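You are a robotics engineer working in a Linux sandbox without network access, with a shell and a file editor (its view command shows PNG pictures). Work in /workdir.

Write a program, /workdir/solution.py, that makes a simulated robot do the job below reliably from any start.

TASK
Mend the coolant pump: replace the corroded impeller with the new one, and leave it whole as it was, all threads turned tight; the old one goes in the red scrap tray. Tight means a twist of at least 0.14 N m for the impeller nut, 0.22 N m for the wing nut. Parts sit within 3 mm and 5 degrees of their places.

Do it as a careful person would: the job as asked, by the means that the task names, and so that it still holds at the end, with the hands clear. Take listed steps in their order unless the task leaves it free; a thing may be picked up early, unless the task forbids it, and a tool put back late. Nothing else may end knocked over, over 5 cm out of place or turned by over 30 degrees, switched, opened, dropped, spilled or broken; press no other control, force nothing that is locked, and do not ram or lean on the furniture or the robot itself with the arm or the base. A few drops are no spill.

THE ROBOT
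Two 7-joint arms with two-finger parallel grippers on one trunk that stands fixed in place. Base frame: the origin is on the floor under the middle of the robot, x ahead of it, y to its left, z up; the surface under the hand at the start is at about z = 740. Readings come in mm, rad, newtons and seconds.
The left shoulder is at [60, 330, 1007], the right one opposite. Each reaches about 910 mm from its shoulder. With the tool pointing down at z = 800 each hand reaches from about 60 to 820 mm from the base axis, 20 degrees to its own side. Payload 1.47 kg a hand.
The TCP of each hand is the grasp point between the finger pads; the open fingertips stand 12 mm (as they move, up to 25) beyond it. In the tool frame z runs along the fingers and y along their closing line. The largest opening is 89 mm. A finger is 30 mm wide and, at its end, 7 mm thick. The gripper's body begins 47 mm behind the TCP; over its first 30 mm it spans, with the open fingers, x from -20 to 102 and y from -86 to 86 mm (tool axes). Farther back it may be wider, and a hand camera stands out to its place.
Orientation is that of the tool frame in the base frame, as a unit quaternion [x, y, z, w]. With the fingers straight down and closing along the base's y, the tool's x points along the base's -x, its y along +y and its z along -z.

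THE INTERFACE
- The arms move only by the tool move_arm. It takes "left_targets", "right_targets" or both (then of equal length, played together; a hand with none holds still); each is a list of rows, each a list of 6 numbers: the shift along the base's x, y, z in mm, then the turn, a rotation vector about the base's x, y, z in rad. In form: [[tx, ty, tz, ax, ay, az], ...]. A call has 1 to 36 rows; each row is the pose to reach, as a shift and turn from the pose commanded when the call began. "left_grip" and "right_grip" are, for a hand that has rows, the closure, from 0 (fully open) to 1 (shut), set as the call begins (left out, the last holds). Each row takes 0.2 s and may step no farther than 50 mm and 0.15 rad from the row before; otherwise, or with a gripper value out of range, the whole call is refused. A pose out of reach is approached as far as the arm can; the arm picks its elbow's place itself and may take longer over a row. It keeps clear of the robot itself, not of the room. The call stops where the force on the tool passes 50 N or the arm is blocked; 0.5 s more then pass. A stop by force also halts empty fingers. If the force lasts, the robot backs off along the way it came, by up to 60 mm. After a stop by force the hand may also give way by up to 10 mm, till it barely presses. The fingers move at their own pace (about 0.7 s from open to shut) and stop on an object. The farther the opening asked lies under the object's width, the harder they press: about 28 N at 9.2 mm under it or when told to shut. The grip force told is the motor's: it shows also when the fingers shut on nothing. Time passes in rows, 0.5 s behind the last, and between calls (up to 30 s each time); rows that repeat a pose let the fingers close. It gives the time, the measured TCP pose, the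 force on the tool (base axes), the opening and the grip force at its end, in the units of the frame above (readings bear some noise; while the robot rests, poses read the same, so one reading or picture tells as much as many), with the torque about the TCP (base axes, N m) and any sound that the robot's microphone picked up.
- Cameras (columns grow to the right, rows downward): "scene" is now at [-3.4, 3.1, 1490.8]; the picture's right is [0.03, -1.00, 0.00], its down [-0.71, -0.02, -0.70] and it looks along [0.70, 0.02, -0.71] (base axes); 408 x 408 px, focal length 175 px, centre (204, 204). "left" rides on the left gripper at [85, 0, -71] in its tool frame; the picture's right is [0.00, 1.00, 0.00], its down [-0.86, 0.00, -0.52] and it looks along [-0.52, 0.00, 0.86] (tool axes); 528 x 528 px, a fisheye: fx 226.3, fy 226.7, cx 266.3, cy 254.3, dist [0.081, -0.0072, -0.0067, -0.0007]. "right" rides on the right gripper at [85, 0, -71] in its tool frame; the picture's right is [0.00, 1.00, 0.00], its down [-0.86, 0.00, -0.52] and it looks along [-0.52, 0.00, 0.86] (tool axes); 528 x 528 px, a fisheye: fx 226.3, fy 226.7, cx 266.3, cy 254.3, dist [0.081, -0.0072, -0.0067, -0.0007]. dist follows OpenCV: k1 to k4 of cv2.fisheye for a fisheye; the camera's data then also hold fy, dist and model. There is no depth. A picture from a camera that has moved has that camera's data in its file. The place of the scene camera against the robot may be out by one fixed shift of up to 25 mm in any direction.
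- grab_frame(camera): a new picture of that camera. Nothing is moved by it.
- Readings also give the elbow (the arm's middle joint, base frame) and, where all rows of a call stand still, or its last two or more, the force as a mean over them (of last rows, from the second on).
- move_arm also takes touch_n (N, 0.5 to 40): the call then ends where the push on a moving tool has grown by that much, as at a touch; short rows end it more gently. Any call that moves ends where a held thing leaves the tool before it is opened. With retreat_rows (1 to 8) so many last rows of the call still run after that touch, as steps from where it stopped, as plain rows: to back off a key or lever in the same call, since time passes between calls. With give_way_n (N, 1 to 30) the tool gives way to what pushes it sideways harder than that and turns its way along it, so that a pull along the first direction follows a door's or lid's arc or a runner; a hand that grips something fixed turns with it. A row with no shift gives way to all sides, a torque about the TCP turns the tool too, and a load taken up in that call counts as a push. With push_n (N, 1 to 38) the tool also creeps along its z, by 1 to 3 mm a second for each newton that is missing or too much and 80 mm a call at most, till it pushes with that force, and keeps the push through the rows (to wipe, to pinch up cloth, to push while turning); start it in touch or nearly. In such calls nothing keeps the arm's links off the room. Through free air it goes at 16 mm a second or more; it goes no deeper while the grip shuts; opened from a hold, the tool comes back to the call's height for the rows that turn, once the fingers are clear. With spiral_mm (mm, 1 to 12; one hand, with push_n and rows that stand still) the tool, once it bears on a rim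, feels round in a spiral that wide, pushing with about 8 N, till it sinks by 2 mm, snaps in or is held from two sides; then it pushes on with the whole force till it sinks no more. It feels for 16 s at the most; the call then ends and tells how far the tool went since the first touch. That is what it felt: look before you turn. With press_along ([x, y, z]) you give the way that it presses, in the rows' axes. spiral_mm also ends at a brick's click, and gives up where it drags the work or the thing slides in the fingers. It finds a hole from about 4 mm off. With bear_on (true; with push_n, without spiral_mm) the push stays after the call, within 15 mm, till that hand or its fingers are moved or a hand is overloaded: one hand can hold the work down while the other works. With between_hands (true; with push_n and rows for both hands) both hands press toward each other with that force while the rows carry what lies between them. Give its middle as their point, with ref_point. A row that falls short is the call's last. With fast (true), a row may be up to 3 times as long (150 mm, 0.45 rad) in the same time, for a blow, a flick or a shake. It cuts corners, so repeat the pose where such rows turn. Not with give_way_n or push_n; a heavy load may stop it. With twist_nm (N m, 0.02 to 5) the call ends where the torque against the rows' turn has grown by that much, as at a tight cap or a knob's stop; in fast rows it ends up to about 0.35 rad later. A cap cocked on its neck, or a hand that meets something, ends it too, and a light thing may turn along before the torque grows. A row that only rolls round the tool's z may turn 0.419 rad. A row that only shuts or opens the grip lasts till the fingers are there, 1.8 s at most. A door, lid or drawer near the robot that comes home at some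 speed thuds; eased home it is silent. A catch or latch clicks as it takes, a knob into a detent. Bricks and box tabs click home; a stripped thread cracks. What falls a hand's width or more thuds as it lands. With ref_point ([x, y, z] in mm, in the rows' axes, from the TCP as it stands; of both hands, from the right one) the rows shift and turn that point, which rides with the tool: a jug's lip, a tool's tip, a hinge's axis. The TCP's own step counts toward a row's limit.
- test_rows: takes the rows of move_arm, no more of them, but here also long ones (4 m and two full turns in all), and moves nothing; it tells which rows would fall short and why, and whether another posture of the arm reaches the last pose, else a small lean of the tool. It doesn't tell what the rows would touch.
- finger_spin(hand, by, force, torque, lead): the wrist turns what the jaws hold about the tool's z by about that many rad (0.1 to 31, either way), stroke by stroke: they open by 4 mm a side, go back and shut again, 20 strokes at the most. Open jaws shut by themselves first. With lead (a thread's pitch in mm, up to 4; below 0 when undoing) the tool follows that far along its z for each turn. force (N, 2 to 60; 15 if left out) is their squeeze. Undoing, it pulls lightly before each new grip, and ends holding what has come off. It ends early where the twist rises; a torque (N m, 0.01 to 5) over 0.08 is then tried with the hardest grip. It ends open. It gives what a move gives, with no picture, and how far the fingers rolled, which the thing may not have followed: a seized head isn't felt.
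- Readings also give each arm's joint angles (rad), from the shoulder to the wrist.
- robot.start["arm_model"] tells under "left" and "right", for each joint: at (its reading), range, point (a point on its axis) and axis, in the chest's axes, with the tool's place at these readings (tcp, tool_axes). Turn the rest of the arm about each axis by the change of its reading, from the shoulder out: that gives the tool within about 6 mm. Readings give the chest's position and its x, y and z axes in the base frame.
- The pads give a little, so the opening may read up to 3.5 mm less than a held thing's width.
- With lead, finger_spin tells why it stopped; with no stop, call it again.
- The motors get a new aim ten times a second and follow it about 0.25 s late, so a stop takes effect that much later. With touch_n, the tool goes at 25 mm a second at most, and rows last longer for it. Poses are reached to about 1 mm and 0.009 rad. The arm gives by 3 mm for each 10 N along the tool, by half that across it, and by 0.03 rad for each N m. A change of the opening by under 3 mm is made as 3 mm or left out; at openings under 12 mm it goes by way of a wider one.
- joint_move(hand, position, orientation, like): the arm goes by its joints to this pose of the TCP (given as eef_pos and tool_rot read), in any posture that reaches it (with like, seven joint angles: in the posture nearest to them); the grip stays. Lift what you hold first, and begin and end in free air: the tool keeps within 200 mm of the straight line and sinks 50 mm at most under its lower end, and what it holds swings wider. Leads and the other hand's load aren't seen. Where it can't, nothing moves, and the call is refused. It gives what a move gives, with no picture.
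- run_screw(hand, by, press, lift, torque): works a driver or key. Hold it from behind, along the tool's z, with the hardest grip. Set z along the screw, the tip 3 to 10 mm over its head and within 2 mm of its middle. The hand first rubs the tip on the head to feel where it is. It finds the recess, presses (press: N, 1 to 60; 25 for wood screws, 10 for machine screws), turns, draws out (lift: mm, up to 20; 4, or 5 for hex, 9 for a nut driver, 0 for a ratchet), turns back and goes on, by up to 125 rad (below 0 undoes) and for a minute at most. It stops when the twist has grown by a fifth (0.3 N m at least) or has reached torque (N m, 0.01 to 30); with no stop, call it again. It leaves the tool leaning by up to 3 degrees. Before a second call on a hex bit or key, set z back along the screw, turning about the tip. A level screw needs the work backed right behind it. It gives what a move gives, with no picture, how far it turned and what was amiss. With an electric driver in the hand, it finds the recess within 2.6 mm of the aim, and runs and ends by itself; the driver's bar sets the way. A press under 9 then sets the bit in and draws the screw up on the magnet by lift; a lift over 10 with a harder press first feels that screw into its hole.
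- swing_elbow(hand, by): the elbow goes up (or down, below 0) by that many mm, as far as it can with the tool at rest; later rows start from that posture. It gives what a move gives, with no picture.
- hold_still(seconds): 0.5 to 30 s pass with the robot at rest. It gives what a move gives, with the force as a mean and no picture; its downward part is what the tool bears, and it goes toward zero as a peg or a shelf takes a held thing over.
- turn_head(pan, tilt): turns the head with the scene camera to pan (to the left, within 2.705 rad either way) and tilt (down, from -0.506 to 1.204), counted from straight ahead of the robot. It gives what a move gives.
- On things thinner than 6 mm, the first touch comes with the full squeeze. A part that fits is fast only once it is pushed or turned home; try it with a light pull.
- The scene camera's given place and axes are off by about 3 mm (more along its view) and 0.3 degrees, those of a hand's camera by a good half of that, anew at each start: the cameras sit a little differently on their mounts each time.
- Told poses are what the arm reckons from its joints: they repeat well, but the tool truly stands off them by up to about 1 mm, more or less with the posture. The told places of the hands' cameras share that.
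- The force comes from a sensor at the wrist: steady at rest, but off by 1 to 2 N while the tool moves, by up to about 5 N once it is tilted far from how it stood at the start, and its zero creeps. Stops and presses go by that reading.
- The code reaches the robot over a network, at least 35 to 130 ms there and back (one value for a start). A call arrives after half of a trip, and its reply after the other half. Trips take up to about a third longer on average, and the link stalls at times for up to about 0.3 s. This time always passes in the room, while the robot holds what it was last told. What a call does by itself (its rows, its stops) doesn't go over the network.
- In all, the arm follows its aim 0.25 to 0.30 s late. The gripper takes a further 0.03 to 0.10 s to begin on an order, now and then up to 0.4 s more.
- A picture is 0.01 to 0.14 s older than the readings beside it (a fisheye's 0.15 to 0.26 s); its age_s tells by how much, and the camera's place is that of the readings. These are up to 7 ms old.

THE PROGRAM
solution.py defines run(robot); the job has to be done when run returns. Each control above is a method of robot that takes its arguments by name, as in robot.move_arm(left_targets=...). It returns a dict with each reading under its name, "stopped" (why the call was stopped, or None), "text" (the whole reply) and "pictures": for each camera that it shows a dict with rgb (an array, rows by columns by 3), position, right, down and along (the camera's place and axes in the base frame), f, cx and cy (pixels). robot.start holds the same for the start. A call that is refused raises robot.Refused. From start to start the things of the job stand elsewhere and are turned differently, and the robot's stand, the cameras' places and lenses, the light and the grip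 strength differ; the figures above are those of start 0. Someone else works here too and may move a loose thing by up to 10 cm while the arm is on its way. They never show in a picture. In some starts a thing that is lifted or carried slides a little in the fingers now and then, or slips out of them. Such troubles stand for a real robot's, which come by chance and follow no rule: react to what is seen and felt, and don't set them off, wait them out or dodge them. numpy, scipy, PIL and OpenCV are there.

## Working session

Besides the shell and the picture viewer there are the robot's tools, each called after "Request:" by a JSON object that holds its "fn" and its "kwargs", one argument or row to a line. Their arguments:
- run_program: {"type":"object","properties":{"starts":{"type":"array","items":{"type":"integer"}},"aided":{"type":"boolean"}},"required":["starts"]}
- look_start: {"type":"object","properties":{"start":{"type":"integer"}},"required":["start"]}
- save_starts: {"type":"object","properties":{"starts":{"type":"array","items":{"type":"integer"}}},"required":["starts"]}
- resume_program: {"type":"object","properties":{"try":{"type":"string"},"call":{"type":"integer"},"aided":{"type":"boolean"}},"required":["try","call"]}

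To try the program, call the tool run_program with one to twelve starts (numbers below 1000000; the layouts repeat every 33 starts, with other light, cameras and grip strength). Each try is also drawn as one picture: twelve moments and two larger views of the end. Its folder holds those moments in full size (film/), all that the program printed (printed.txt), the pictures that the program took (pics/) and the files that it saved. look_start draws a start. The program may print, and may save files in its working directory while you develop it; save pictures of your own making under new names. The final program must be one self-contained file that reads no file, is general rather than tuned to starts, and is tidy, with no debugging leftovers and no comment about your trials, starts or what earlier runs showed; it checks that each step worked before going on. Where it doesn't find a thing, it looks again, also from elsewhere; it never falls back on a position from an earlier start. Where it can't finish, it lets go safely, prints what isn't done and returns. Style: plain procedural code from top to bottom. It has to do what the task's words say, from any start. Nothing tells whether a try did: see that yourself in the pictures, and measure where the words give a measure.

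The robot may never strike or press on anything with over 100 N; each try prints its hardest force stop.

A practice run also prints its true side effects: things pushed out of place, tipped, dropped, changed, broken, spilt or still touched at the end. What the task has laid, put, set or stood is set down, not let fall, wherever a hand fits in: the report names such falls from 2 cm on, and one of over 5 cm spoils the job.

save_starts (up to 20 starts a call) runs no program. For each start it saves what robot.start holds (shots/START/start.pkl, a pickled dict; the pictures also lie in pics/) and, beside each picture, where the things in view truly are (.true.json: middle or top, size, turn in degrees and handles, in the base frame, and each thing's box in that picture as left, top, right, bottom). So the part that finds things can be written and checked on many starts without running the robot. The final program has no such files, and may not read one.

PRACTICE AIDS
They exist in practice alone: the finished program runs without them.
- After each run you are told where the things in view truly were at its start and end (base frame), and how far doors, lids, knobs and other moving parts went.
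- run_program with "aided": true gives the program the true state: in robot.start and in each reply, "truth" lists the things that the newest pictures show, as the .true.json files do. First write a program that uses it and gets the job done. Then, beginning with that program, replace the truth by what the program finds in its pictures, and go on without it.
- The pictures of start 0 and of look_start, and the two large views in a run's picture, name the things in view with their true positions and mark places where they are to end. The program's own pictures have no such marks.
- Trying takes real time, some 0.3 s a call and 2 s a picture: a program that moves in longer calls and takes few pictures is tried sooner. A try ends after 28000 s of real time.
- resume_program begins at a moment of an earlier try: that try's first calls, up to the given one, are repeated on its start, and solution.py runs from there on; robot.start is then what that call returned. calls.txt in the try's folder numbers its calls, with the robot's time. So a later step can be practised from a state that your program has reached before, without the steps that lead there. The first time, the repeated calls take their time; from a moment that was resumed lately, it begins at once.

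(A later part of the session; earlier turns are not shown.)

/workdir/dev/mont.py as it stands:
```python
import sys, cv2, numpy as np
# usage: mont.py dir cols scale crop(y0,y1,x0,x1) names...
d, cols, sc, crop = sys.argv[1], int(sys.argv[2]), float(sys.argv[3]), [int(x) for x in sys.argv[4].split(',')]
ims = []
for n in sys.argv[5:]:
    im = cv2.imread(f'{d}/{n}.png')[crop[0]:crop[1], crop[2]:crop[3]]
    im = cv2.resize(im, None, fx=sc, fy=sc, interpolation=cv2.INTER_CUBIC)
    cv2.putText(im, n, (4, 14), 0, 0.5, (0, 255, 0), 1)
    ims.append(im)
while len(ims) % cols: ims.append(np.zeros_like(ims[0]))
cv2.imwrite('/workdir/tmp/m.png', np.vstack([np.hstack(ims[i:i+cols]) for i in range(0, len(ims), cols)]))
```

Request:
{"fn": "run_program", "kwargs": {
  "starts": [103,105,109,110,112,114,120,125,127,129,130,108],
  "aided": true
}}

```text
start 103: the program ran to its end; ended at 3 s after 4 calls; force stops 0; side effects: none; picture: runs/019_start103/film.png
truly, at the start (base frame, mm): new impeller middle [747.0, -65.0, 753.0], turned 123.0 degrees; pump cover middle [585.0, -50.0, 837.0], turned -90.0 degrees; impeller nut middle [585.0, -50.0, 837.0], turned -90.0 degrees; wing nut middle [585.0, 10.0, 836.0], turned -90.0 degrees; wing nut middle [585.0, -110.0, 836.0], turned -90.0 degrees; red scrap tray top [670.0, 180.0, 744.0], turned -90.0 degrees; scrap tray middle [670.0, 180.0, 752.0], turned -90.0 degrees
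truly, at the end (base frame, mm): new impeller middle [747.0, -65.0, 753.0], turned 123.0 degrees; pump cover middle [585.0, -50.0, 837.0], turned -90.0 degrees; impeller nut middle [585.0, -50.0, 837.0], turned -90.0 degrees; wing nut middle [585.0, 10.0, 836.0], turned -90.0 degrees; wing nut middle [585.0, -110.0, 836.0], turned -90.0 degrees; red scrap tray top [670.0, 180.0, 744.0], turned -90.0 degrees; scrap tray middle [670.0, 180.0, 752.0], turned -90.0 degrees
left [416.8, 201.0, 1057.1] [560.0, 149.5, 1069.4] -2.838 None
right [408.3, -218.6, 1083.7] [559.8, -150.0, 1069.9] -3.032 None

start 105: the program ran to its end; ended at 4 s after 4 calls; force stops 0; side effects: none; picture: runs/019_start105/film.png
truly, at the start (base frame, mm): new impeller middle [728.0, -169.0, 753.0], turned 4.0 degrees; pump cover middle [635.0, -50.0, 837.0], turned -90.0 degrees; wing nut middle [635.0, 10.0, 836.0], turned -90.0 degrees; wing nut middle [635.0, -110.0, 836.0], turned -90.0 degrees; red scrap tray top [720.0, 180.0, 744.0], turned -90.0 degrees; scrap tray middle [720.0, 180.0, 752.0], turned -90.0 degrees
truly, at the end (base frame, mm): new impeller middle [728.0, -169.0, 753.0], turned 4.0 degrees; pump cover middle [635.0, -50.0, 837.0], turned -90.0 degrees; impeller nut middle [635.0, -50.0, 837.0], turned -90.0 degrees; wing nut middle [635.0, 10.0, 836.0], turned -90.0 degrees; wing nut middle [635.0, -110.0, 836.0], turned -90.0 degrees; red scrap tray top [720.0, 180.0, 744.0], turned -90.0 degrees; scrap tray middle [720.0, 180.0, 752.0], turned -90.0 degrees
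left [447.8, 115.8, 1048.9] [560.2, 150.0, 1069.9] -2.803 None
right [353.2, -169.5, 1124.1] [560.0, -149.9, 1069.0] -2.906 None

start 109: the program crashed; ended at 0 s after 1 calls; force stops 0; side effects: none; picture: runs/019_start109/film.png
truly, at the start (base frame, mm): new impeller middle [711.0, -213.0, 753.0], turned 126.0 degrees; pump cover middle [635.0, 0.0, 837.0], turned -90.0 degrees; wing nut middle [635.0, 60.0, 836.0], turned -90.0 degrees; wing nut middle [635.0, -60.0, 836.0], turned -90.0 degrees; red scrap tray top [720.0, 230.0, 744.0], turned -90.0 degrees; scrap tray middle [720.0, 230.0, 752.0], turned -90.0 degrees
truly, at the end (base frame, mm): new impeller middle [711.0, -213.0, 753.0], turned 126.0 degrees; pump cover middle [635.0, 0.0, 837.0], turned -90.0 degrees; wing nut middle [635.0, 60.0, 836.0], turned -90.0 degrees; wing nut middle [635.0, -60.0, 836.0], turned -90.0 degrees; red scrap tray top [720.0, 230.0, 744.0], turned -90.0 degrees; scrap tray middle [720.0, 230.0, 752.0], turned -90.0 degrees
Traceback (most recent call last):
  File "solution.py", line 156, in run
    r = robot.move_arm(**rows)
Refused: row 1 steps farther than a row can; nothing moved

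start 110: the program ran to its end; ended at 3 s after 4 calls; force stops 0; side effects: none; picture: runs/019_start110/film.png
truly, at the start (base frame, mm): new impeller middle [743.0, -124.0, 753.0], turned -89.0 degrees; pump cover middle [585.0, 50.0, 837.0], turned -90.0 degrees; wing nut middle [585.0, 110.0, 836.0], turned -90.0 degrees; wing nut middle [585.0, -10.0, 836.0], turned -90.0 degrees; red scrap tray top [670.0, 280.0, 744.0], turned -90.0 degrees; scrap tray middle [670.0, 280.0, 752.0], turned -90.0 degrees
truly, at the end (base frame, mm): new impeller middle [743.0, -124.0, 753.0], turned -89.0 degrees; pump cover middle [585.0, 50.0, 837.0], turned -90.0 degrees; impeller nut middle [585.0, 50.0, 837.0], turned -90.0 degrees; wing nut middle [585.0, 110.0, 836.0], turned -90.0 degrees; wing nut middle [585.0, -10.0, 836.0], turned -90.0 degrees; red scrap tray top [670.0, 280.0, 744.0], turned -90.0 degrees; scrap tray middle [670.0, 280.0, 752.0], turned -90.0 degrees; leaflet middle [909.0, 67.0, 873.0], turned -87.0 degrees
left [385.7, 255.6, 1065.7] [560.1, 149.8, 1070.4] -2.471 None
right [368.2, -133.6, 1122.9] [560.3, -150.1, 1069.1] -2.876 None

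start 112: the program ran to its end; ended at 4 s after 4 calls; force stops 0; side effects: none; picture: runs/019_start112/film.png
truly, at the start (base frame, mm): new impeller middle [783.0, -114.0, 753.0], turned 46.0 degrees; pump cover middle [635.0, -100.0, 837.0], turned -90.0 degrees; wing nut middle [635.0, -40.0, 836.0], turned -90.0 degrees; wing nut middle [635.0, -160.0, 836.0], turned -90.0 degrees; red scrap tray top [609.0, 25.0, 744.0], turned -171.0 degrees; scrap tray middle [609.0, 25.0, 752.0], turned -171.0 degrees
truly, at the end (base frame, mm): new impeller middle [783.0, -114.0, 753.0], turned 46.0 degrees; pump cover middle [635.0, -100.0, 837.0], turned -90.0 degrees; impeller nut middle [635.0, -100.0, 837.0], turned -90.0 degrees; wing nut middle [635.0, -40.0, 836.0], turned -90.0 degrees; wing nut middle [635.0, -160.0, 836.0], turned -90.0 degrees; red scrap tray top [609.0, 25.0, 744.0], turned -171.0 degrees; scrap tray middle [609.0, 25.0, 752.0], turned -171.0 degrees
left [375.4, 111.6, 1085.1] [560.4, 150.4, 1070.0] -2.855 None
right [355.7, -164.6, 1113.6] [559.3, -150.2, 1069.2] -2.904 None

start 114: the program ran to its end; ended at 3 s after 4 calls; force stops 0; side effects: none; picture: runs/019_start114/film.png
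truly, at the start (base frame, mm): new impeller middle [770.0, -75.0, 753.0], turned -56.0 degrees; pump cover middle [635.0, 0.0, 837.0], turned -90.0 degrees; wing nut middle [635.0, 60.0, 836.0], turned -90.0 degrees; wing nut middle [635.0, -60.0, 836.0], turned -90.0 degrees; red scrap tray top [720.0, 230.0, 744.0], turned -90.0 degrees
truly, at the end (base frame, mm): new impeller middle [770.0, -75.0, 753.0], turned -56.0 degrees; pump cover middle [635.0, 0.0, 837.0], turned -90.0 degrees; impeller nut middle [635.0, 0.0, 837.0], turned -90.0 degrees; wing nut middle [635.0, 60.0, 836.0], turned -90.0 degrees; wing nut middle [635.0, -60.0, 836.0], turned -90.0 degrees; red scrap tray top [720.0, 230.0, 744.0], turned -90.0 degrees; scrap tray middle [720.0, 230.0, 752.0], turned -90.0 degrees
left [417.6, 199.4, 1089.1] [559.7, 149.9, 1069.9] -2.834 None
right [428.2, -174.8, 1040.0] [559.7, -150.1, 1070.0] -3.021 None

start 120: the program ran to its end; ended at 4 s after 4 calls; force stops 0; side effects: none; picture: runs/019_start120/film.png
truly, at the start (base frame, mm): new impeller middle [725.0, -239.0, 753.0], turned 136.0 degrees; pump cover middle [635.0, 0.0, 837.0], turned -90.0 degrees; wing nut middle [635.0, 60.0, 836.0], turned -90.0 degrees; wing nut middle [635.0, -60.0, 836.0], turned -90.0 degrees; red scrap tray top [720.0, 230.0, 744.0], turned -90.0 degrees
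truly, at the end (base frame, mm): new impeller middle [725.0, -239.0, 753.0], turned 136.0 degrees; pump cover middle [635.0, 0.0, 837.0], turned -90.0 degrees; impeller nut middle [635.0, 0.0, 837.0], turned -90.0 degrees; wing nut middle [635.0, 60.0, 836.0], turned -90.0 degrees; wing nut middle [635.0, -60.0, 836.0], turned -90.0 degrees; red scrap tray top [720.0, 230.0, 744.0], turned -90.0 degrees; scrap tray middle [720.0, 230.0, 752.0], turned -90.0 degrees
left [355.2, 164.4, 1117.9] [560.4, 149.8, 1070.0] -2.892 None
right [353.3, -167.5, 1103.5] [560.0, -149.7, 1069.8] -2.908 None

start 125: the program ran to its end; ended at 3 s after 4 calls; force stops 0; side effects: none; picture: runs/019_start125/film.png
truly, at the start (base frame, mm): new impeller middle [737.0, -19.0, 753.0], turned 29.0 degrees; pump cover middle [635.0, -100.0, 837.0], turned -90.0 degrees; wing nut middle [635.0, -40.0, 836.0], turned -90.0 degrees; wing nut middle [635.0, -160.0, 836.0], turned -90.0 degrees; red scrap tray top [720.0, 130.0, 744.0], turned -90.0 degrees
truly, at the end (base frame, mm): new impeller middle [737.0, -19.0, 753.0], turned 29.0 degrees; pump cover middle [635.0, -100.0, 837.0], turned -90.0 degrees; impeller nut middle [635.0, -100.0, 837.0], turned -90.0 degrees; wing nut middle [635.0, -40.0, 836.0], turned -90.0 degrees; wing nut middle [635.0, -160.0, 836.0], turned -90.0 degrees; red scrap tray top [720.0, 130.0, 744.0], turned -90.0 degrees; scrap tray middle [720.0, 130.0, 752.0], turned -90.0 degrees
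left [376.9, 107.2, 1132.5] [559.6, 150.1, 1069.8] -2.883 None
right [425.2, -181.2, 1077.5] [560.2, -149.9, 1070.1] -3.025 None

start 127: the program ran to its end; ended at 3 s after 4 calls; force stops 0; side effects: none; picture: runs/019_start127/film.png
truly, at the start (base frame, mm): new impeller middle [674.0, 0.0, 753.0], turned 177.0 degrees; pump cover middle [585.0, -50.0, 837.0], turned -90.0 degrees; impeller nut middle [585.0, -50.0, 837.0], turned -90.0 degrees; wing nut middle [585.0, 10.0, 836.0], turned -90.0 degrees; wing nut middle [585.0, -110.0, 836.0], turned -90.0 degrees; red scrap tray top [670.0, 180.0, 744.0], turned -90.0 degrees
truly, at the end (base frame, mm): new impeller middle [674.0, 0.0, 753.0], turned 177.0 degrees; pump cover middle [585.0, -50.0, 837.0], turned -90.0 degrees; impeller nut middle [585.0, -50.0, 837.0], turned -90.0 degrees; wing nut middle [585.0, 10.0, 836.0], turned -90.0 degrees; wing nut middle [585.0, -110.0, 836.0], turned -90.0 degrees; red scrap tray top [670.0, 180.0, 744.0], turned -90.0 degrees; scrap tray middle [670.0, 180.0, 752.0], turned -90.0 degrees; leaflet middle [843.0, -120.0, 873.0], turned -91.0 degrees
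left [357.9, 158.4, 1137.6] [559.9, 149.9, 1069.1] -2.906 None
right [422.3, -189.5, 1049.5] [560.1, -150.6, 1070.0] -3.037 None

start 129: the program ran to its end; ended at 3 s after 4 calls; force stops 0; side effects: none; picture: runs/019_start129/film.png
truly, at the start (base frame, mm): new impeller middle [677.0, 103.0, 753.0], turned -166.0 degrees; pump cover middle [585.0, 50.0, 837.0], turned -90.0 degrees; impeller nut middle [585.0, 50.0, 837.0], turned -90.0 degrees; wing nut middle [585.0, 110.0, 836.0], turned -90.0 degrees; wing nut middle [585.0, -10.0, 836.0], turned -90.0 degrees; red scrap tray top [670.0, 280.0, 744.0], turned -90.0 degrees
truly, at the end (base frame, mm): new impeller middle [677.0, 103.0, 753.0], turned -166.0 degrees; pump cover middle [585.0, 50.0, 837.0], turned -90.0 degrees; impeller nut middle [585.0, 50.0, 837.0], turned -90.0 degrees; wing nut middle [585.0, 110.0, 836.0], turned -90.0 degrees; wing nut middle [585.0, -10.0, 836.0], turned -90.0 degrees; red scrap tray top [670.0, 280.0, 744.0], turned -90.0 degrees; scrap tray middle [670.0, 280.0, 752.0], turned -90.0 degrees; leaflet middle [892.0, 160.0, 873.0], turned -79.0 degrees
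left [371.4, 275.9, 1105.1] [560.5, 149.2, 1069.9] -2.433 None
right [453.1, -92.2, 1035.2] [559.9, -150.5, 1070.3] -2.798 None

start 130: the program ran to its end; ended at 4 s after 4 calls; force stops 0; side effects: none; picture: runs/019_start130/film.png
truly, at the start (base frame, mm): new impeller middle [745.0, -231.0, 753.0], turned -11.0 degrees; pump cover middle [635.0, 50.0, 837.0], turned -90.0 degrees; wing nut middle [635.0, 110.0, 836.0], turned -90.0 degrees; wing nut middle [635.0, -10.0, 836.0], turned -90.0 degrees; red scrap tray top [720.0, 280.0, 744.0], turned -90.0 degrees
truly, at the end (base frame, mm): new impeller middle [745.0, -231.0, 753.0], turned -11.0 degrees; pump cover middle [635.0, 50.0, 837.0], turned -90.0 degrees; impeller nut middle [635.0, 50.0, 837.0], turned -90.0 degrees; wing nut middle [635.0, 110.0, 836.0], turned -90.0 degrees; wing nut middle [635.0, -10.0, 836.0], turned -90.0 degrees; red scrap tray top [720.0, 280.0, 744.0], turned -90.0 degrees; scrap tray middle [720.0, 280.0, 752.0], turned -90.0 degrees
left [362.2, 148.7, 1131.8] [560.2, 150.0, 1069.9] -2.885 None
right [431.7, -166.0, 1048.7] [560.4, -149.8, 1069.8] -3.03 None

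start 108: the program ran to its end; ended at 3 s after 4 calls; force stops 0; side effects: none; picture: runs/019_start108/film.png
truly, at the start (base frame, mm): new impeller middle [508.0, 96.0, 753.0], turned -113.0 degrees; pump cover middle [585.0, 0.0, 837.0], turned -90.0 degrees; impeller nut middle [585.0, 0.0, 837.0], turned -90.0 degrees; wing nut middle [585.0, 60.0, 836.0], turned -90.0 degrees; wing nut middle [585.0, -60.0, 836.0], turned -90.0 degrees; red scrap tray top [722.0, -81.0, 744.0], turned -91.0 degrees
truly, at the end (base frame, mm): new impeller middle [508.0, 96.0, 753.0], turned -113.0 degrees; pump cover middle [585.0, 0.0, 837.0], turned -90.0 degrees; impeller nut middle [585.0, 0.0, 837.0], turned -90.0 degrees; wing nut middle [585.0, 60.0, 836.0], turned -90.0 degrees; wing nut middle [585.0, -60.0, 836.0], turned -90.0 degrees; red scrap tray top [722.0, -81.0, 744.0], turned -91.0 degrees; scrap tray middle [722.0, -81.0, 752.0], turned -91.0 degrees; leaflet middle [909.0, 40.0, 873.0], turned -90.0 degrees
left [425.0, 182.5, 1069.6] [560.6, 150.3, 1069.5] -2.836 None
right [411.2, -212.8, 1045.2] [560.2, -149.9, 1069.8] -3.035 None
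```

```bash
cd /workdir && python3 -c "
import pickle,numpy as np
from scipy.spatial.transform import Rotation as R
for s in range(33):
    d=pickle.load(open(f'shots/{s}/start.pkl','rb'))
    o=[]
    for h in ('left','right'):
        m=R.from_quat(d[h+'_tool_rot']).as_matrix()
        o+= [np.round(d[h+'_eef_pos']).astype(int).tolist(), round(np.arctan2(-m[0,1],m[1,1]),2), round(m[2,2],2), np.round(d[h+'_joint angles'],1).tolist()]
    print(s,*o, np.round(d['chest position']))
"; python3 dev/mont.py runs/019_start103 2 1 0,528,0,528 svl svr; cp tmp/m.png tmp/m1.png;  python3 dev/mont.py runs/019_start127 2 1 0,528,0,528 svl svr; python3 -c "
import cv2,numpy as np
cv2.imwrite('/workdir/tmp/m.png',np.vstack([cv2.imread('/workdir/tmp/m1.png'),cv2.imread('/workdir/tmp/m.png')]))"
```

```text
0 [384, 78, 1134] -0.0 -1.0 [0.8, -0.2, -0.1, 1.8, -0.0, 1.6, -2.5] [418, -199, 1068] -0.0 -1.0 [1.4, -0.5, -0.8, 2.1, -0.4, 1.5, -2.4] [   0.   -0. 1007.]
1 [426, 180, 1074] -0.0 -1.0 [0.7, -0.3, -0.2, 2.0, -0.1, 1.4, -2.7] [358, -160, 1138] -0.0 -1.0 [1.1, -0.5, -0.4, 2.0, -0.2, 1.6, -2.4] [  -0.   -0. 1007.]
2 [371, 125, 1072] 0.0 -1.0 [0.7, -0.4, -0.1, 2.1, -0.0, 1.4, -2.5] [371, -277, 1130] -0.0 -1.0 [1.3, -0.8, -0.7, 2.0, -0.5, 1.8, -2.4] [   0.   -0. 1007.]
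3 [413, 209, 1056] 0.0 -1.0 [0.7, -0.4, -0.3, 2.1, -0.1, 1.4, -2.7] [365, -142, 1081] 0.0 -1.0 [1.0, -0.4, -0.4, 2.1, -0.2, 1.5, -2.4] [  -0.    0. 1007.]
4 [426, 180, 1040] -0.0 -1.0 [0.7, -0.3, -0.3, 2.1, -0.1, 1.3, -2.7] [353, -170, 1105] -0.0 -1.0 [1.1, -0.5, -0.4, 2.1, -0.2, 1.5, -2.4] [  -0.   -0. 1007.]
5 [378, 104, 1132] -0.0 -1.0 [0.9, -0.3, -0.2, 1.9, -0.1, 1.6, -2.5] [427, -179, 1072] -0.0 -1.0 [1.5, -0.5, -0.8, 2.0, -0.3, 1.5, -2.4] [   0.   -0. 1007.]
6 [430, 171, 1048] 0.0 -1.0 [1.4, -0.4, -0.8, 2.1, -0.3, 1.4, -2.4] [411, -213, 1042] -0.0 -1.0 [1.4, -0.6, -0.8, 2.2, -0.4, 1.4, -2.4] [  -0.   -0. 1007.]
7 [368, 134, 1125] 0.0 -1.0 [0.9, -0.4, -0.3, 1.9, -0.1, 1.6, -2.5] [335, -204, 1130] -0.0 -1.0 [1.1, -0.7, -0.4, 2.1, -0.3, 1.7, -2.4] [  -0.    0. 1007.]
8 [443, 135, 1034] 0.0 -1.0 [0.9, -0.2, -0.4, 2.0, -0.1, 1.3, -2.6] [351, -175, 1130] -0.0 -1.0 [1.1, -0.5, -0.4, 2.0, -0.2, 1.6, -2.4] [   0.   -0. 1007.]
9 [412, 212, 1067] 0.0 -1.0 [0.7, -0.4, -0.3, 2.1, -0.1, 1.4, -2.7] [348, -179, 1137] -0.0 -1.0 [1.1, -0.6, -0.4, 2.0, -0.2, 1.6, -2.4] [  -0.   -0. 1007.]
10 [423, 189, 1057] -0.0 -1.0 [1.0, -0.4, -0.6, 2.1, -0.2, 1.4, -2.6] [435, -159, 1052] -0.0 -1.0 [1.5, -0.4, -0.9, 2.0, -0.3, 1.4, -2.5] [   0.   -0. 1007.]
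11 [350, 177, 1132] -0.0 -1.0 [1.1, -0.5, -0.4, 2.0, -0.2, 1.6, -2.4] [441, -139, 1052] 0.0 -1.0 [1.3, -0.2, -0.7, 2.0, -0.2, 1.3, -2.5] [   0.   -0. 1007.]
12 [399, 234, 1043] -0.0 -1.0 [1.4, -0.7, -0.8, 2.2, -0.5, 1.5, -2.4] [445, -128, 1038] 0.0 -1.0 [0.9, -0.2, -0.4, 2.0, -0.1, 1.3, -2.6] [   0.    0. 1007.]
13 [434, 160, 1035] 0.0 -1.0 [0.7, -0.2, -0.2, 2.1, -0.1, 1.3, -2.7] [422, -192, 1044] -0.0 -1.0 [1.4, -0.5, -0.8, 2.1, -0.4, 1.4, -2.4] [  -0.   -0. 1007.]
14 [394, 243, 1059] 0.01 -1.0 [1.4, -0.8, -0.8, 2.2, -0.5, 1.6, -2.3] [383, -82, 1091] -0.0 -1.0 [0.8, -0.2, -0.1, 1.9, -0.0, 1.4, -2.5] [  -0.   -0. 1007.]
15 [431, 168, 1072] 0.0 -1.0 [1.0, -0.3, -0.5, 2.0, -0.1, 1.4, -2.6] [362, -149, 1138] 0.0 -1.0 [1.0, -0.4, -0.3, 1.9, -0.1, 1.6, -2.5] [   0.   -0. 1007.]
16 [364, 142, 1097] -0.0 -1.0 [1.1, -0.4, -0.4, 2.1, -0.2, 1.5, -2.4] [359, -156, 1116] -0.0 -1.0 [1.1, -0.5, -0.4, 2.0, -0.2, 1.6, -2.4] [   0.    0. 1007.]
17 [433, 163, 1059] 0.0 -1.0 [0.7, -0.2, -0.2, 2.0, -0.1, 1.4, -2.7] [415, -205, 1035] -0.0 -1.0 [1.4, -0.6, -0.8, 2.2, -0.4, 1.4, -2.4] [   0.    0. 1007.]
18 [370, 129, 1099] 0.0 -1.0 [0.9, -0.4, -0.3, 2.0, -0.1, 1.5, -2.5] [376, -111, 1072] -0.0 -1.0 [0.9, -0.3, -0.3, 2.1, -0.1, 1.4, -2.4] [   0.   -0. 1007.]
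19 [354, 169, 1138] 0.0 -1.0 [1.2, -0.5, -0.5, 2.0, -0.2, 1.6, -2.4] [379, -98, 1119] -0.0 -1.0 [0.9, -0.3, -0.2, 1.9, -0.1, 1.5, -2.5] [  -0.   -0. 1007.]
20 [402, 230, 1097] -0.0 -1.0 [1.5, -0.7, -0.8, 2.0, -0.5, 1.6, -2.4] [386, -70, 1058] 0.0 -1.0 [0.6, -0.2, 0.0, 2.0, 0.0, 1.3, -2.5] [  -0.   -0. 1007.]
21 [350, 175, 1100] 0.01 -1.0 [1.1, -0.6, -0.4, 2.1, -0.2, 1.5, -2.4] [414, -207, 1070] 0.0 -1.0 [1.4, -0.6, -0.8, 2.1, -0.4, 1.5, -2.4] [   0.    0. 1007.]
22 [380, 94, 1072] 0.0 -1.0 [0.9, -0.3, -0.2, 2.0, -0.1, 1.4, -2.5] [405, -223, 1040] -0.0 -1.0 [1.4, -0.6, -0.8, 2.2, -0.4, 1.4, -2.4] [   0.    0. 1007.]
23 [436, 157, 1039] 0.0 -1.0 [1.4, -0.4, -0.9, 2.1, -0.3, 1.3, -2.5] [407, -221, 1060] -0.0 -1.0 [1.4, -0.6, -0.8, 2.1, -0.4, 1.5, -2.4] [  -0.   -0. 1007.]
24 [328, 213, 1140] -0.0 -1.0 [1.2, -0.7, -0.5, 2.1, -0.3, 1.7, -2.4] [375, -113, 1079] -0.0 -1.0 [0.9, -0.3, -0.3, 2.0, -0.1, 1.4, -2.4] [   0.    0. 1007.]
25 [390, 352, 1055] -0.0 -1.0 [-0.7, -0.6, 0.5, 2.3, 0.3, 1.4, 2.8] [388, -54, 1086] -0.0 -1.0 [0.6, -0.2, 0.1, 1.9, 0.0, 1.4, -2.4] [   0.    0. 1007.]
26 [370, 129, 1131] 0.0 -1.0 [0.9, -0.4, -0.3, 1.9, -0.1, 1.6, -2.5] [398, -236, 1072] -0.0 -1.0 [1.3, -0.7, -0.8, 2.1, -0.4, 1.5, -2.4] [   0.   -0. 1007.]
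27 [355, 166, 1092] -0.0 -1.0 [1.1, -0.5, -0.4, 2.1, -0.2, 1.5, -2.4] [435, -157, 1060] -0.0 -1.0 [1.3, -0.3, -0.7, 2.0, -0.2, 1.4, -2.5] [   0.   -0. 1007.]
28 [367, 138, 1114] -0.0 -1.0 [1.0, -0.4, -0.4, 2.0, -0.1, 1.5, -2.4] [355, -165, 1100] -0.0 -1.0 [1.1, -0.5, -0.4, 2.1, -0.2, 1.5, -2.4] [  -0.   -0. 1007.]
29 [452, 313, 1057] 0.0 -1.0 [-1.0, -0.5, 0.8, 2.1, 0.3, 1.4, 2.9] [489, -70, 1128] -0.0 -1.0 [0.4, 0.1, 0.1, 1.4, -0.0, 1.6, -2.6] [  -0.   -0. 1007.]
30 [350, 176, 1096] -0.0 -1.0 [1.1, -0.6, -0.4, 2.1, -0.2, 1.5, -2.4] [380, -94, 1095] -0.0 -1.0 [0.8, -0.3, -0.1, 2.0, -0.0, 1.5, -2.5] [   0.    0. 1007.]
31 [339, 196, 1129] -0.0 -1.0 [1.2, -0.6, -0.5, 2.1, -0.3, 1.7, -2.4] [445, -128, 1041] -0.0 -1.0 [0.8, -0.2, -0.3, 2.0, -0.1, 1.3, -2.6] [  -0.    0. 1007.]
32 [414, 207, 1041] -0.0 -1.0 [0.7, -0.4, -0.3, 2.2, -0.1, 1.3, -2.7] [410, -213, 1078] 0.0 -1.0 [1.4, -0.6, -0.8, 2.1, -0.4, 1.5, -2.4] [   0.   -0. 1007.]
```

View /workdir/tmp/m.png

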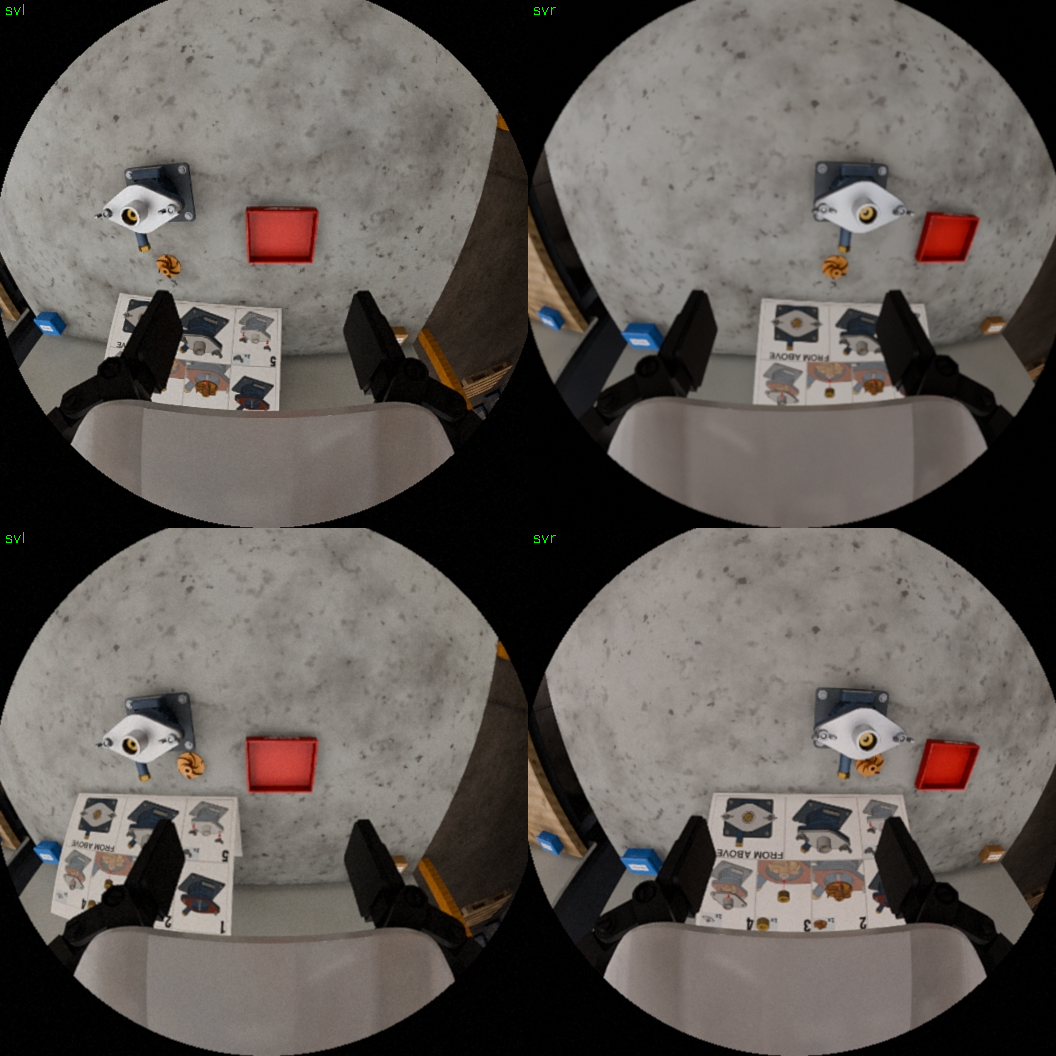

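```bash
cd /workdir && for s in 109 110 129; do cat runs/019_start$s/pics/000_left.json; echo; cat runs/019_start$s/pics/000_right.json; echo; done
```

```text
{"position": [354.9, 144.8, 1118.2], "right": [-0.0004, 1.0, 0.0017], "down": [0.8559, -0.0006, 0.5171], "along": [0.5171, 0.0016, -0.8559], "f": 226.3, "cx": 266.3, "cy": 254.3, "fy": 226.7, "dist": [0.081, -0.0072, -0.0067, -0.0007], "model": "fisheye", "age_s": 0.194}
{"position": [353.9, -681.3, 1080.9], "right": [-0.0008, 1.0, -0.0001], "down": [0.8559, 0.0008, 0.5171], "along": [0.5171, 0.0004, -0.8559], "f": 226.3, "cx": 266.3, "cy": 254.3, "fy": 226.7, "dist": [0.081, -0.0072, -0.0067, -0.0007], "model": "fisheye", "age_s": 0.168}
{"position": [300.5, 254.9, 1135.8], "right": [-0.0013, 1.0, 0.0017], "down": [0.8547, 0.0001, 0.519], "along": [0.519, 0.0021, -0.8547], "f": 226.3, "cx": 266.3, "cy": 254.3, "fy": 226.7, "dist": [0.081, -0.0072, -0.0067, -0.0007], "model": "fisheye", "age_s": 0.229}
{"position": [281.9, -133.2, 1193.4], "right": [0.0003, 1.0, 0.0013], "down": [0.8555, -0.0009, 0.5178], "along": [0.5178, 0.001, -0.8554], "f": 226.3, "cx": 266.3, "cy": 254.3, "fy": 226.7, "dist": [0.081, -0.0072, -0.0067, -0.0007], "model": "fisheye", "age_s": 0.227}
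{"position": [286.4, 275.4, 1175.6], "right": [-0.0013, 1.0, 0.0019], "down": [0.8545, 0.0002, 0.5195], "along": [0.5195, 0.0023, -0.8545], "f": 226.3, "cx": 266.3, "cy": 254.3, "fy": 226.7, "dist": [0.081, -0.0072, -0.0067, -0.0007], "model": "fisheye", "age_s": 0.162}
{"position": [366.8, -92.4, 1105.9], "right": [0.0001, 1.0, 0.0006], "down": [0.8561, -0.0005, 0.5168], "along": [0.5168, 0.0004, -0.8561], "f": 226.3, "cx": 266.3, "cy": 254.3, "fy": 226.7, "dist": [0.081, -0.0072, -0.0067, -0.0007], "model": "fisheye", "age_s": 0.197}
```

Request:
{"fn": "save_starts", "kwargs": {
  "starts": [109,133,134,135,136,137,138,139,140,141,142,143,144,145,146,147,157,158,161,162]
}}

```text
shots/109: start.pkl, pics/000_scene.true.json, pics/000_right.true.json, pics/000_left.true.json
shots/133: start.pkl, pics/000_scene.true.json, pics/000_right.true.json, pics/000_left.true.json
shots/134: start.pkl, pics/000_scene.true.json, pics/000_right.true.json, pics/000_left.true.json
shots/135: start.pkl, pics/000_scene.true.json, pics/000_right.true.json, pics/000_left.true.json
shots/136: start.pkl, pics/000_scene.true.json, pics/000_right.true.json, pics/000_left.true.json
shots/137: start.pkl, pics/000_scene.true.json, pics/000_right.true.json, pics/000_left.true.json
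shots/138: start.pkl, pics/000_scene.true.json, pics/000_right.true.json, pics/000_left.true.json
shots/139: start.pkl, pics/000_scene.true.json, pics/000_right.true.json, pics/000_left.true.json
shots/140: start.pkl, pics/000_scene.true.json, pics/000_right.true.json, pics/000_left.true.json
shots/141: start.pkl, pics/000_scene.true.json, pics/000_right.true.json, pics/000_left.true.json
shots/142: start.pkl, pics/000_scene.true.json, pics/000_right.true.json, pics/000_left.true.json
shots/143: start.pkl, pics/000_scene.true.json, pics/000_right.true.json, pics/000_left.true.json
shots/144: start.pkl, pics/000_scene.true.json, pics/000_right.true.json, pics/000_left.true.json
shots/145: start.pkl, pics/000_scene.true.json, pics/000_right.true.json, pics/000_left.true.json
shots/146: start.pkl, pics/000_scene.true.json, pics/000_right.true.json, pics/000_left.true.json
shots/147: start.pkl, pics/000_scene.true.json, pics/000_right.true.json, pics/000_left.true.json
shots/157: start.pkl, pics/000_scene.true.json, pics/000_right.true.json, pics/000_left.true.json
shots/158: start.pkl, pics/000_scene.true.json, pics/000_right.true.json, pics/000_left.true.json
shots/161: start.pkl, pics/000_scene.true.json, pics/000_right.true.json, pics/000_left.true.json
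shots/162: start.pkl, pics/000_scene.true.json, pics/000_right.true.json, pics/000_left.true.json
```

```bash
cd /workdir && python3 -c "
import pickle,numpy as np,glob,json
from scipy.spatial.transform import Rotation as R
for s in [109, 133, 134, 135, 136, 137, 138, 139, 140, 141, 142, 143, 144, 145, 146, 147, 157, 158, 161, 162]:
    d=pickle.load(open(f'shots/{s}/start.pkl','rb'))
    o=[]
    for h in ('left','right'):
        m=R.from_quat(d[h+'_tool_rot']).as_matrix()
        o+= [np.round(d[h+'_eef_pos']).astype(int).tolist(), np.round(d[h+'_joint angles'],1).tolist()]
    print(s,*o)
" | tr -d ' '
```

```text
109[440,145,1048][1.2,-0.2,-0.6,2.0,-0.2,1.3,-2.6][439,-680,1010][-0.5,0.1,-0.3,1.8,0.0,1.3,2.4]
133[354,166,1134][1.1,-0.5,-0.4,2.0,-0.2,1.6,-2.4][440,-144,1054][1.5,-0.3,-0.9,2.0,-0.2,1.4,-2.5]
134[385,72,1131][0.7,-0.2,0.0,1.8,0.0,1.6,-2.5][393,-242,1078][1.3,-0.7,-0.7,2.1,-0.4,1.6,-2.4]
135[415,204,1053][0.7,-0.4,-0.3,2.1,-0.1,1.4,-2.7][416,-203,1034][1.4,-0.6,-0.8,2.2,-0.4,1.4,-2.4]
136[374,116,1094][0.7,-0.3,-0.1,2.0,-0.0,1.5,-2.5][431,-169,1055][1.5,-0.4,-0.9,2.0,-0.3,1.4,-2.4]
137[420,194,1040][0.7,-0.3,-0.3,2.2,-0.1,1.3,-2.7][356,-163,1091][1.1,-0.5,-0.4,2.1,-0.2,1.5,-2.4]
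138[377,106,1108][0.9,-0.3,-0.2,1.9,-0.1,1.5,-2.5][432,-167,1042][1.4,-0.4,-0.9,2.1,-0.3,1.4,-2.4]
139[369,129,1122][0.9,-0.4,-0.3,1.9,-0.1,1.6,-2.5][347,-183,1138][1.1,-0.6,-0.4,2.0,-0.2,1.7,-2.4]
140[359,158,1116][1.1,-0.5,-0.4,2.0,-0.2,1.6,-2.4][401,-231,1041][1.3,-0.7,-0.8,2.2,-0.5,1.4,-2.4]
141[424,186,1061][0.7,-0.3,-0.3,2.1,-0.1,1.4,-2.7][352,-171,1099][1.1,-0.6,-0.4,2.1,-0.2,1.5,-2.4]
142[350,176,1098][1.1,-0.6,-0.4,2.1,-0.2,1.5,-2.4][370,-129,1119][1.0,-0.4,-0.3,2.0,-0.1,1.5,-2.4]
143[357,161,1116][1.1,-0.5,-0.4,2.0,-0.2,1.6,-2.4][380,-94,1085][0.8,-0.3,-0.1,2.0,-0.0,1.4,-2.5]
144[353,170,1133][1.1,-0.5,-0.4,2.0,-0.2,1.6,-2.4][380,-93,1078][0.8,-0.3,-0.1,2.0,-0.0,1.4,-2.5]
145[380,96,1139][0.9,-0.3,-0.2,1.8,-0.0,1.6,-2.5][328,-214,1140][1.1,-0.7,-0.4,2.1,-0.3,1.7,-2.4]
146[331,209,1121][1.1,-0.7,-0.5,2.1,-0.3,1.7,-2.4][387,-58,1066][0.6,-0.2,0.1,2.0,0.0,1.4,-2.5]
147[399,234,1050][0.6,-0.5,-0.3,2.2,-0.1,1.4,-2.7][364,-146,1121][1.1,-0.4,-0.4,2.0,-0.2,1.6,-2.4]
157[354,298,1134][1.0,-0.7,-0.5,2.1,-0.3,1.7,-2.6][458,-69,1128][0.5,0.0,0.1,1.6,-0.0,1.6,-2.6]
158[426,180,1075][0.7,-0.3,-0.2,2.0,-0.1,1.4,-2.7][344,-187,1132][1.1,-0.6,-0.4,2.0,-0.2,1.6,-2.4]
161[397,238,1088][1.5,-0.7,-0.8,2.1,-0.5,1.6,-2.4][384,-76,1137][0.7,-0.2,-0.0,1.8,-0.0,1.6,-2.5]
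162[407,221,1081][1.5,-0.7,-0.8,2.1,-0.5,1.6,-2.4][383,-86,1101][0.8,-0.2,-0.1,1.9,-0.0,1.5,-2.5]
```

```bash
cd /workdir && cat > dev/v.py <<'EOF'
import numpy as np, cv2, pickle
def load(path):
    r = pickle.load(open(path + '.pkl', 'rb'))
    cam = list(r['pictures'])[0]
    pic = dict(r['pictures'][cam]); pic['cam'] = cam
    for k in ('position', 'right', 'down', 'along'): pic[k] = np.array(pic[k], float)
    return r, pic
def project(pic, pts):
    d = pts - pic['position']
    x, y, z = d @ pic['right'], d @ pic['down'], d @ pic['along']
    r = np.hypot(x, y) + 1e-9
    a = np.arctan2(r, z)
    s = a * np.polyval([*pic['dist'][::-1], 1], a * a) / r
    return pic['cx'] + pic['f'] * s * x, pic['cy'] + pic['fy'] * s * y
def plan(pic, c, z, half, res):
    g = np.arange(-round(half / res), round(half / res) + 1) * res
    X, Y = np.meshgrid(c[0] + g, c[1] + g)
    u, v = project(pic, np.dstack([X, Y, np.full_like(X, z)]))
    return cv2.remap(pic['rgb'], u.astype('f4'), v.astype('f4'), cv2.INTER_CUBIC)
def tr(r, name, near=None):
    c = [t for t in r['truth'] if t['name'] == name]
    if near is not None: c.sort(key=lambda t: np.hypot(*(np.array(t['centre'][:2]) - near[:2])))
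    return c[0] if c else None
def sheet(ims, cols, out='/workdir/tmp/m.png'):
    ims = list(ims)
    while len(ims) % cols: ims.append(np.zeros_like(ims[0]))
    cv2.imwrite(out, np.vstack([np.hstack(ims[i:i+cols]) for i in range(0, len(ims), cols)])[..., ::-1])
EOF
cat > tmp/a.py <<'EOF'
import sys; sys.path.insert(0,'/workdir/dev')
from v import *
ims=[]
for s in (1,7,19,60):
    d=f'/workdir/runs/018_start{s}/'
    for n in ('wing0','wing1'):
        r,p=load(d+n); h=p['cam']
        ims.append(plan(p,r[h+'_eef_pos'],837,25,0.25))
    r,p=load(d+'cal1'); c=np.array(tr(r,'pump cover')['centre'])
    ims.append(plan(p,c,855,25,0.25))
    ims.append(plan(p,c+[0,60,0],837,25,0.25))
    ims.append(plan(p,c-[0,60,0],837,25,0.25))
sheet(ims,7)
EOF
python3 tmp/a.py
```

```text
(no output)
```

View /workdir/tmp/m.png

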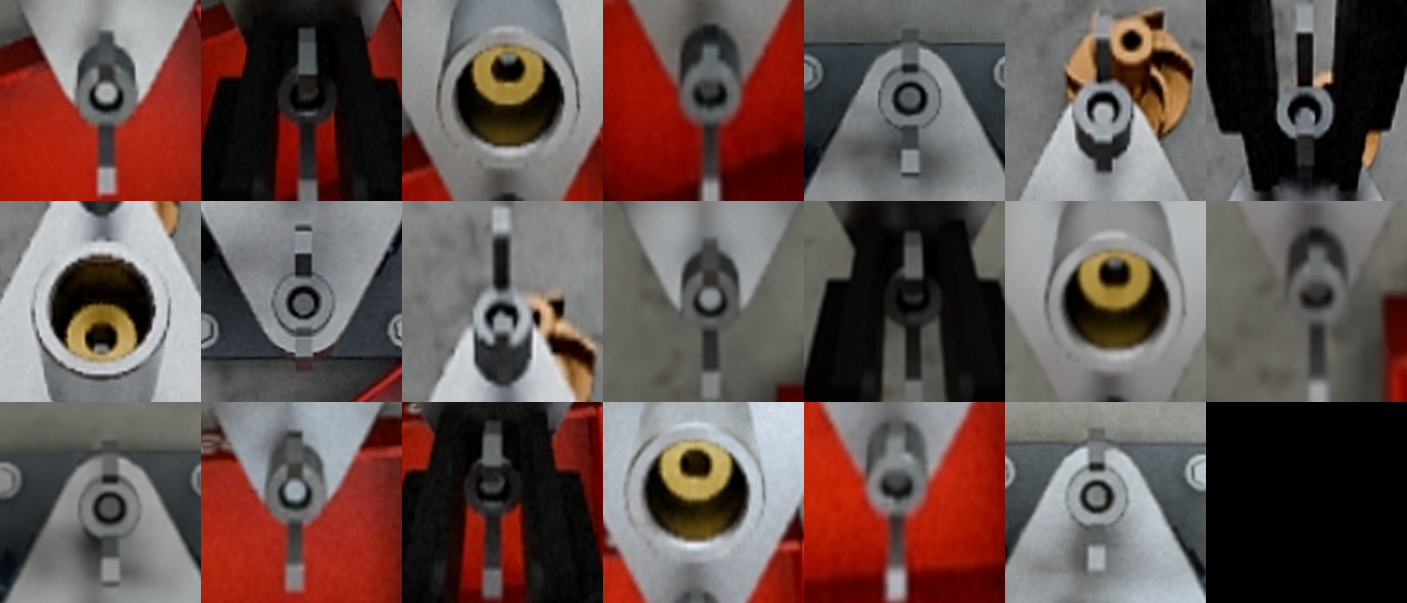

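```bash
cd /workdir && cat > tmp/a.py <<'EOF'
import sys; sys.path.insert(0,'/workdir/dev')
from v import *
def grid(im,res,half,step=20):
    im=im.copy()
    for g in range(-int(half//step)*step,int(half)+1,step):
        k=int(round((g+half)/res)); 
        if k<im.shape[0]: im[k,::4]=(0,255,0); im[::4,k]=(0,255,0)
    return im
ims=[]
r,p=load('/workdir/runs/009_start2/cover_table'); c=np.array(tr(r,'pump cover')['centre']); print(tr(r,'pump cover'))
ims.append(grid(plan(p,c,747,110,0.5),0.5,110))
for n in ('cal2',):
  for z in (826,808):
    r,p=load('/workdir/runs/018_start60/'+n); c=np.array(tr(r,'pump cover')['centre'])
    ims.append(grid(plan(p,c,z,110,0.5),0.5,110))
for n,z in (('cal1',808),('cal3',808),('cal0',790)):
    r,p=load('/workdir/runs/018_start60/'+n); c=np.array(tr(r,'pump cover')['centre'])
    ims.append(grid(plan(p,c,z,110,0.5),0.5,110))
sheet(ims,3)
EOF
python3 tmp/a.py
```

```text
{'name': 'pump cover', 'centre': [441.0, -19.0, 758.0], 'size': [146.0, 82.0, 36.0], 'yaw': -90.0, 'tilt': 0, 'foot_top_z': [740.0, 776.0]}
```

View /workdir/tmp/m.png

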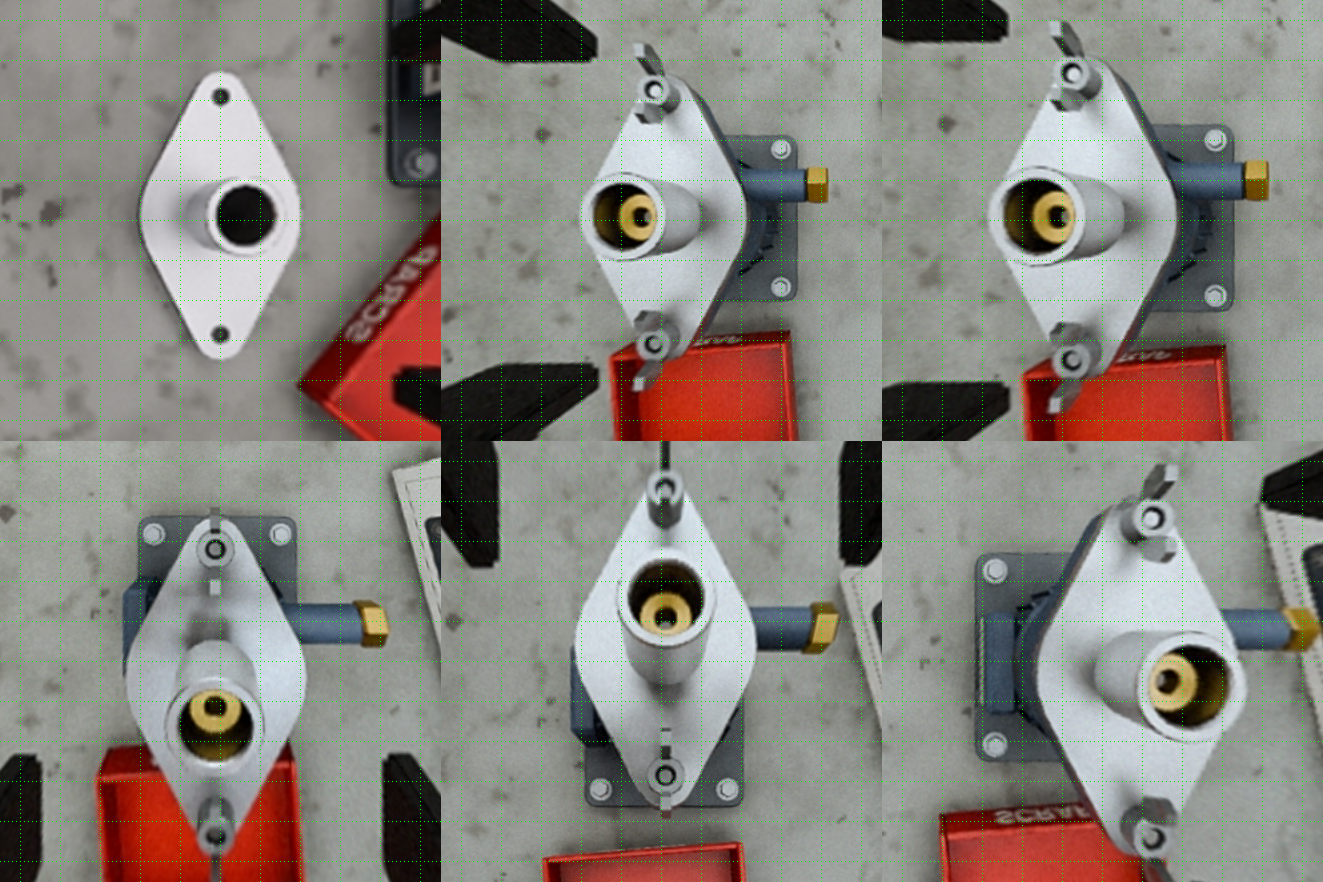

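```bash
cd /workdir && cat > dev/m.py <<'EOF'
import numpy as np, cv2
from scipy.spatial.transform import Rotation as Rot
from v import project
PI = np.pi
def unit(a): return np.array([np.cos(a), np.sin(a)])
def circle(radius, height, sign, at=0.0, count=32):
    c, s = unit(np.arange(count) * 2 * PI / count)
    return np.c_[at + radius * c, radius * s, np.full(count, height), sign * c, sign * s]
def cover_outline():
    rows = []
    a = np.arccos((41 - 13) / 60)
    for sx in (-1, 1):
        for sy in (-1, 1):
            n = unit(a) * [sx, sy]
            for k in np.linspace(0, 0.85, 8):
                rows.append([*((1 - k) * 41 * n + k * ([60 * sx, 0] + 13 * n)), 7, *-n])
    return np.array(rows)
def prep(pic):
    pic['grey'] = cv2.GaussianBlur(pic['rgb'].astype('f4').mean(2), (0, 0), 0.6)
    return pic
def sample(pic, image, pts):
    u, v = project(pic, pts)
    return cv2.remap(image, u.astype('f4'), v.astype('f4'), cv2.INTER_LINEAR)
def contrast(pic, shape, poses, z, width):
    out = []
    for part in np.array_split(poses, len(poses) // 4000 + 1):
        c, s = unit(part[:, 2:])
        g = []
        for k in (width, -width):
            x, y = (shape[:, :2] + k * shape[:, 3:]).T
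            g.append(sample(pic, pic['grey'], np.dstack([part[:, :1] + c * x - s * y, part[:, 1:2] + s * x + c * y, 0 * c + z + shape[:, 2]])))
        out.append(((g[0] - g[1]) / (g[0] + g[1] + 8)).mean(1))
    return np.concatenate(out)
def match(pic, shape, xy, z, reach, yaw=0.0, swing=0.0):
    size = np.abs(shape[:, :2]).max()
    width = max(0.9, 1.1 * np.linalg.norm([*xy, z + shape[:, 2].max()] - pic['position']) / pic['f'])
    best, step = np.array([*xy, yaw]), width
    while step > 0.05:
        n, m = int(np.ceil(reach / step)), int(np.ceil(swing * size / step))
        poses = best + np.mgrid[-n:n + 1, -n:n + 1, -m:m + 1].reshape(3, -1).T * [step, step, step / size]
        score = contrast(pic, shape, poses, z, width)
        best = poses[score.argmax()]
        reach, swing, step = step, min(swing, step / size), step / 3
    return best[:2], best[2], score.max()
EOF
cat > tmp/a.py <<'EOF'
import sys,time; sys.path.insert(0,'/workdir/dev')
from v import *
from m import *
from scipy.optimize import least_squares
np.set_printoptions(precision=2,suppress=True,linewidth=150)
for s in (1,7,14,19,37,44,60,75):
    d=f'/workdir/runs/018_start{s}/'
    obs=[];sc=[];yw=[]
    for n in range(4):
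        r,p=load(d+'cal%d'%n); h=p['cam']; prep(p)
        c=np.array(tr(r,'pump cover')['centre'])[:2]
        xy,_,q=match(p,circle(14,36,1),c+[5,-7],819,20)
        _,y,q2=match(p,cover_outline(),xy,819,0,0,PI/2)
        _,y,q2=match(p,cover_outline(),xy,819,1,y,0.03)
        R=Rot.from_quat(r[h+'_tool_rot'])
        obs.append((xy,p['position'],R)); sc+= [q,q2]; yw.append(np.degrees(y)%180-90)
    def res(x):
        o=[]
        for xy,cam,R in obs:
            ray=np.r_[xy,855]-cam
            c2=cam+R.apply(x[2:])
            o+=list((c2+ray*(855-c2[2])/ray[2])[:2]-x[:2])
        return np.r_[o,0.1*x[2:]]
    f=least_squares(res,np.r_[c,0,0,0])
    print(s,h,'err',f.x[:2]-c,'off',f.x[2:],'res',np.abs(f.fun[:8]).max().round(2),np.array(sc),np.array(yw))
EOF
time python3 tmp/a.py
```

```text
1 left err [ 0.27 -0.47] off [-1.47  1.37  1.02] res 1.02 [0.39 0.29 0.33 0.39 0.37 0.25 0.43 0.36] [-0.12 -0.08  0.02  0.08]
7 right err [1.01 0.31] off [-2.92  0.1   1.16] res 1.2 [0.3  0.24 0.32 0.31 0.27 0.13 0.27 0.21] [ 1.09 -1.53  3.61  1.57]
14 left err [-1.34  0.18] off [-2.34  0.12  0.22] res 0.97 [0.24 0.2  0.22 0.14 0.25 0.22 0.26 0.26] [-1.18  0.08 -0.76  1.38]
19 left err [-0.05  0.83] off [-3.36  2.51  2.72] res 1.52 [0.27 0.23 0.25 0.21 0.25 0.21 0.29 0.29] [-0.89  1.09  0.95  0.21]
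37 right err [0.49 1.1 ] off [0.28 2.2  0.5 ] res 0.33 [0.43 0.2  0.45 0.27 0.43 0.18 0.38 0.24] [-0.47 -1.15 -0.86 -0.76]
44 left err [-0.16 -0.51] off [-2.57  0.81 -1.24] res 0.6 [0.3  0.25 0.27 0.26 0.3  0.22 0.31 0.3 ] [-0.18 -0.02  0.37 -0.27]
60 left err [ 0.51 -0.53] off [-2.89 -1.87 -1.71] res 0.48 [0.27 0.22 0.26 0.31 0.28 0.21 0.29 0.26] [-0.86 -0.18  0.99  0.6 ]
75 right err [ 1.71 -0.96] off [-2.71  1.   -1.46] res 0.65 [0.29 0.27 0.29 0.29 0.29 0.22 0.27 0.26] [-0.5  -0.18  0.99  0.41]
real	0m1.269s
user	0m1.155s
sys	0m0.197s
```

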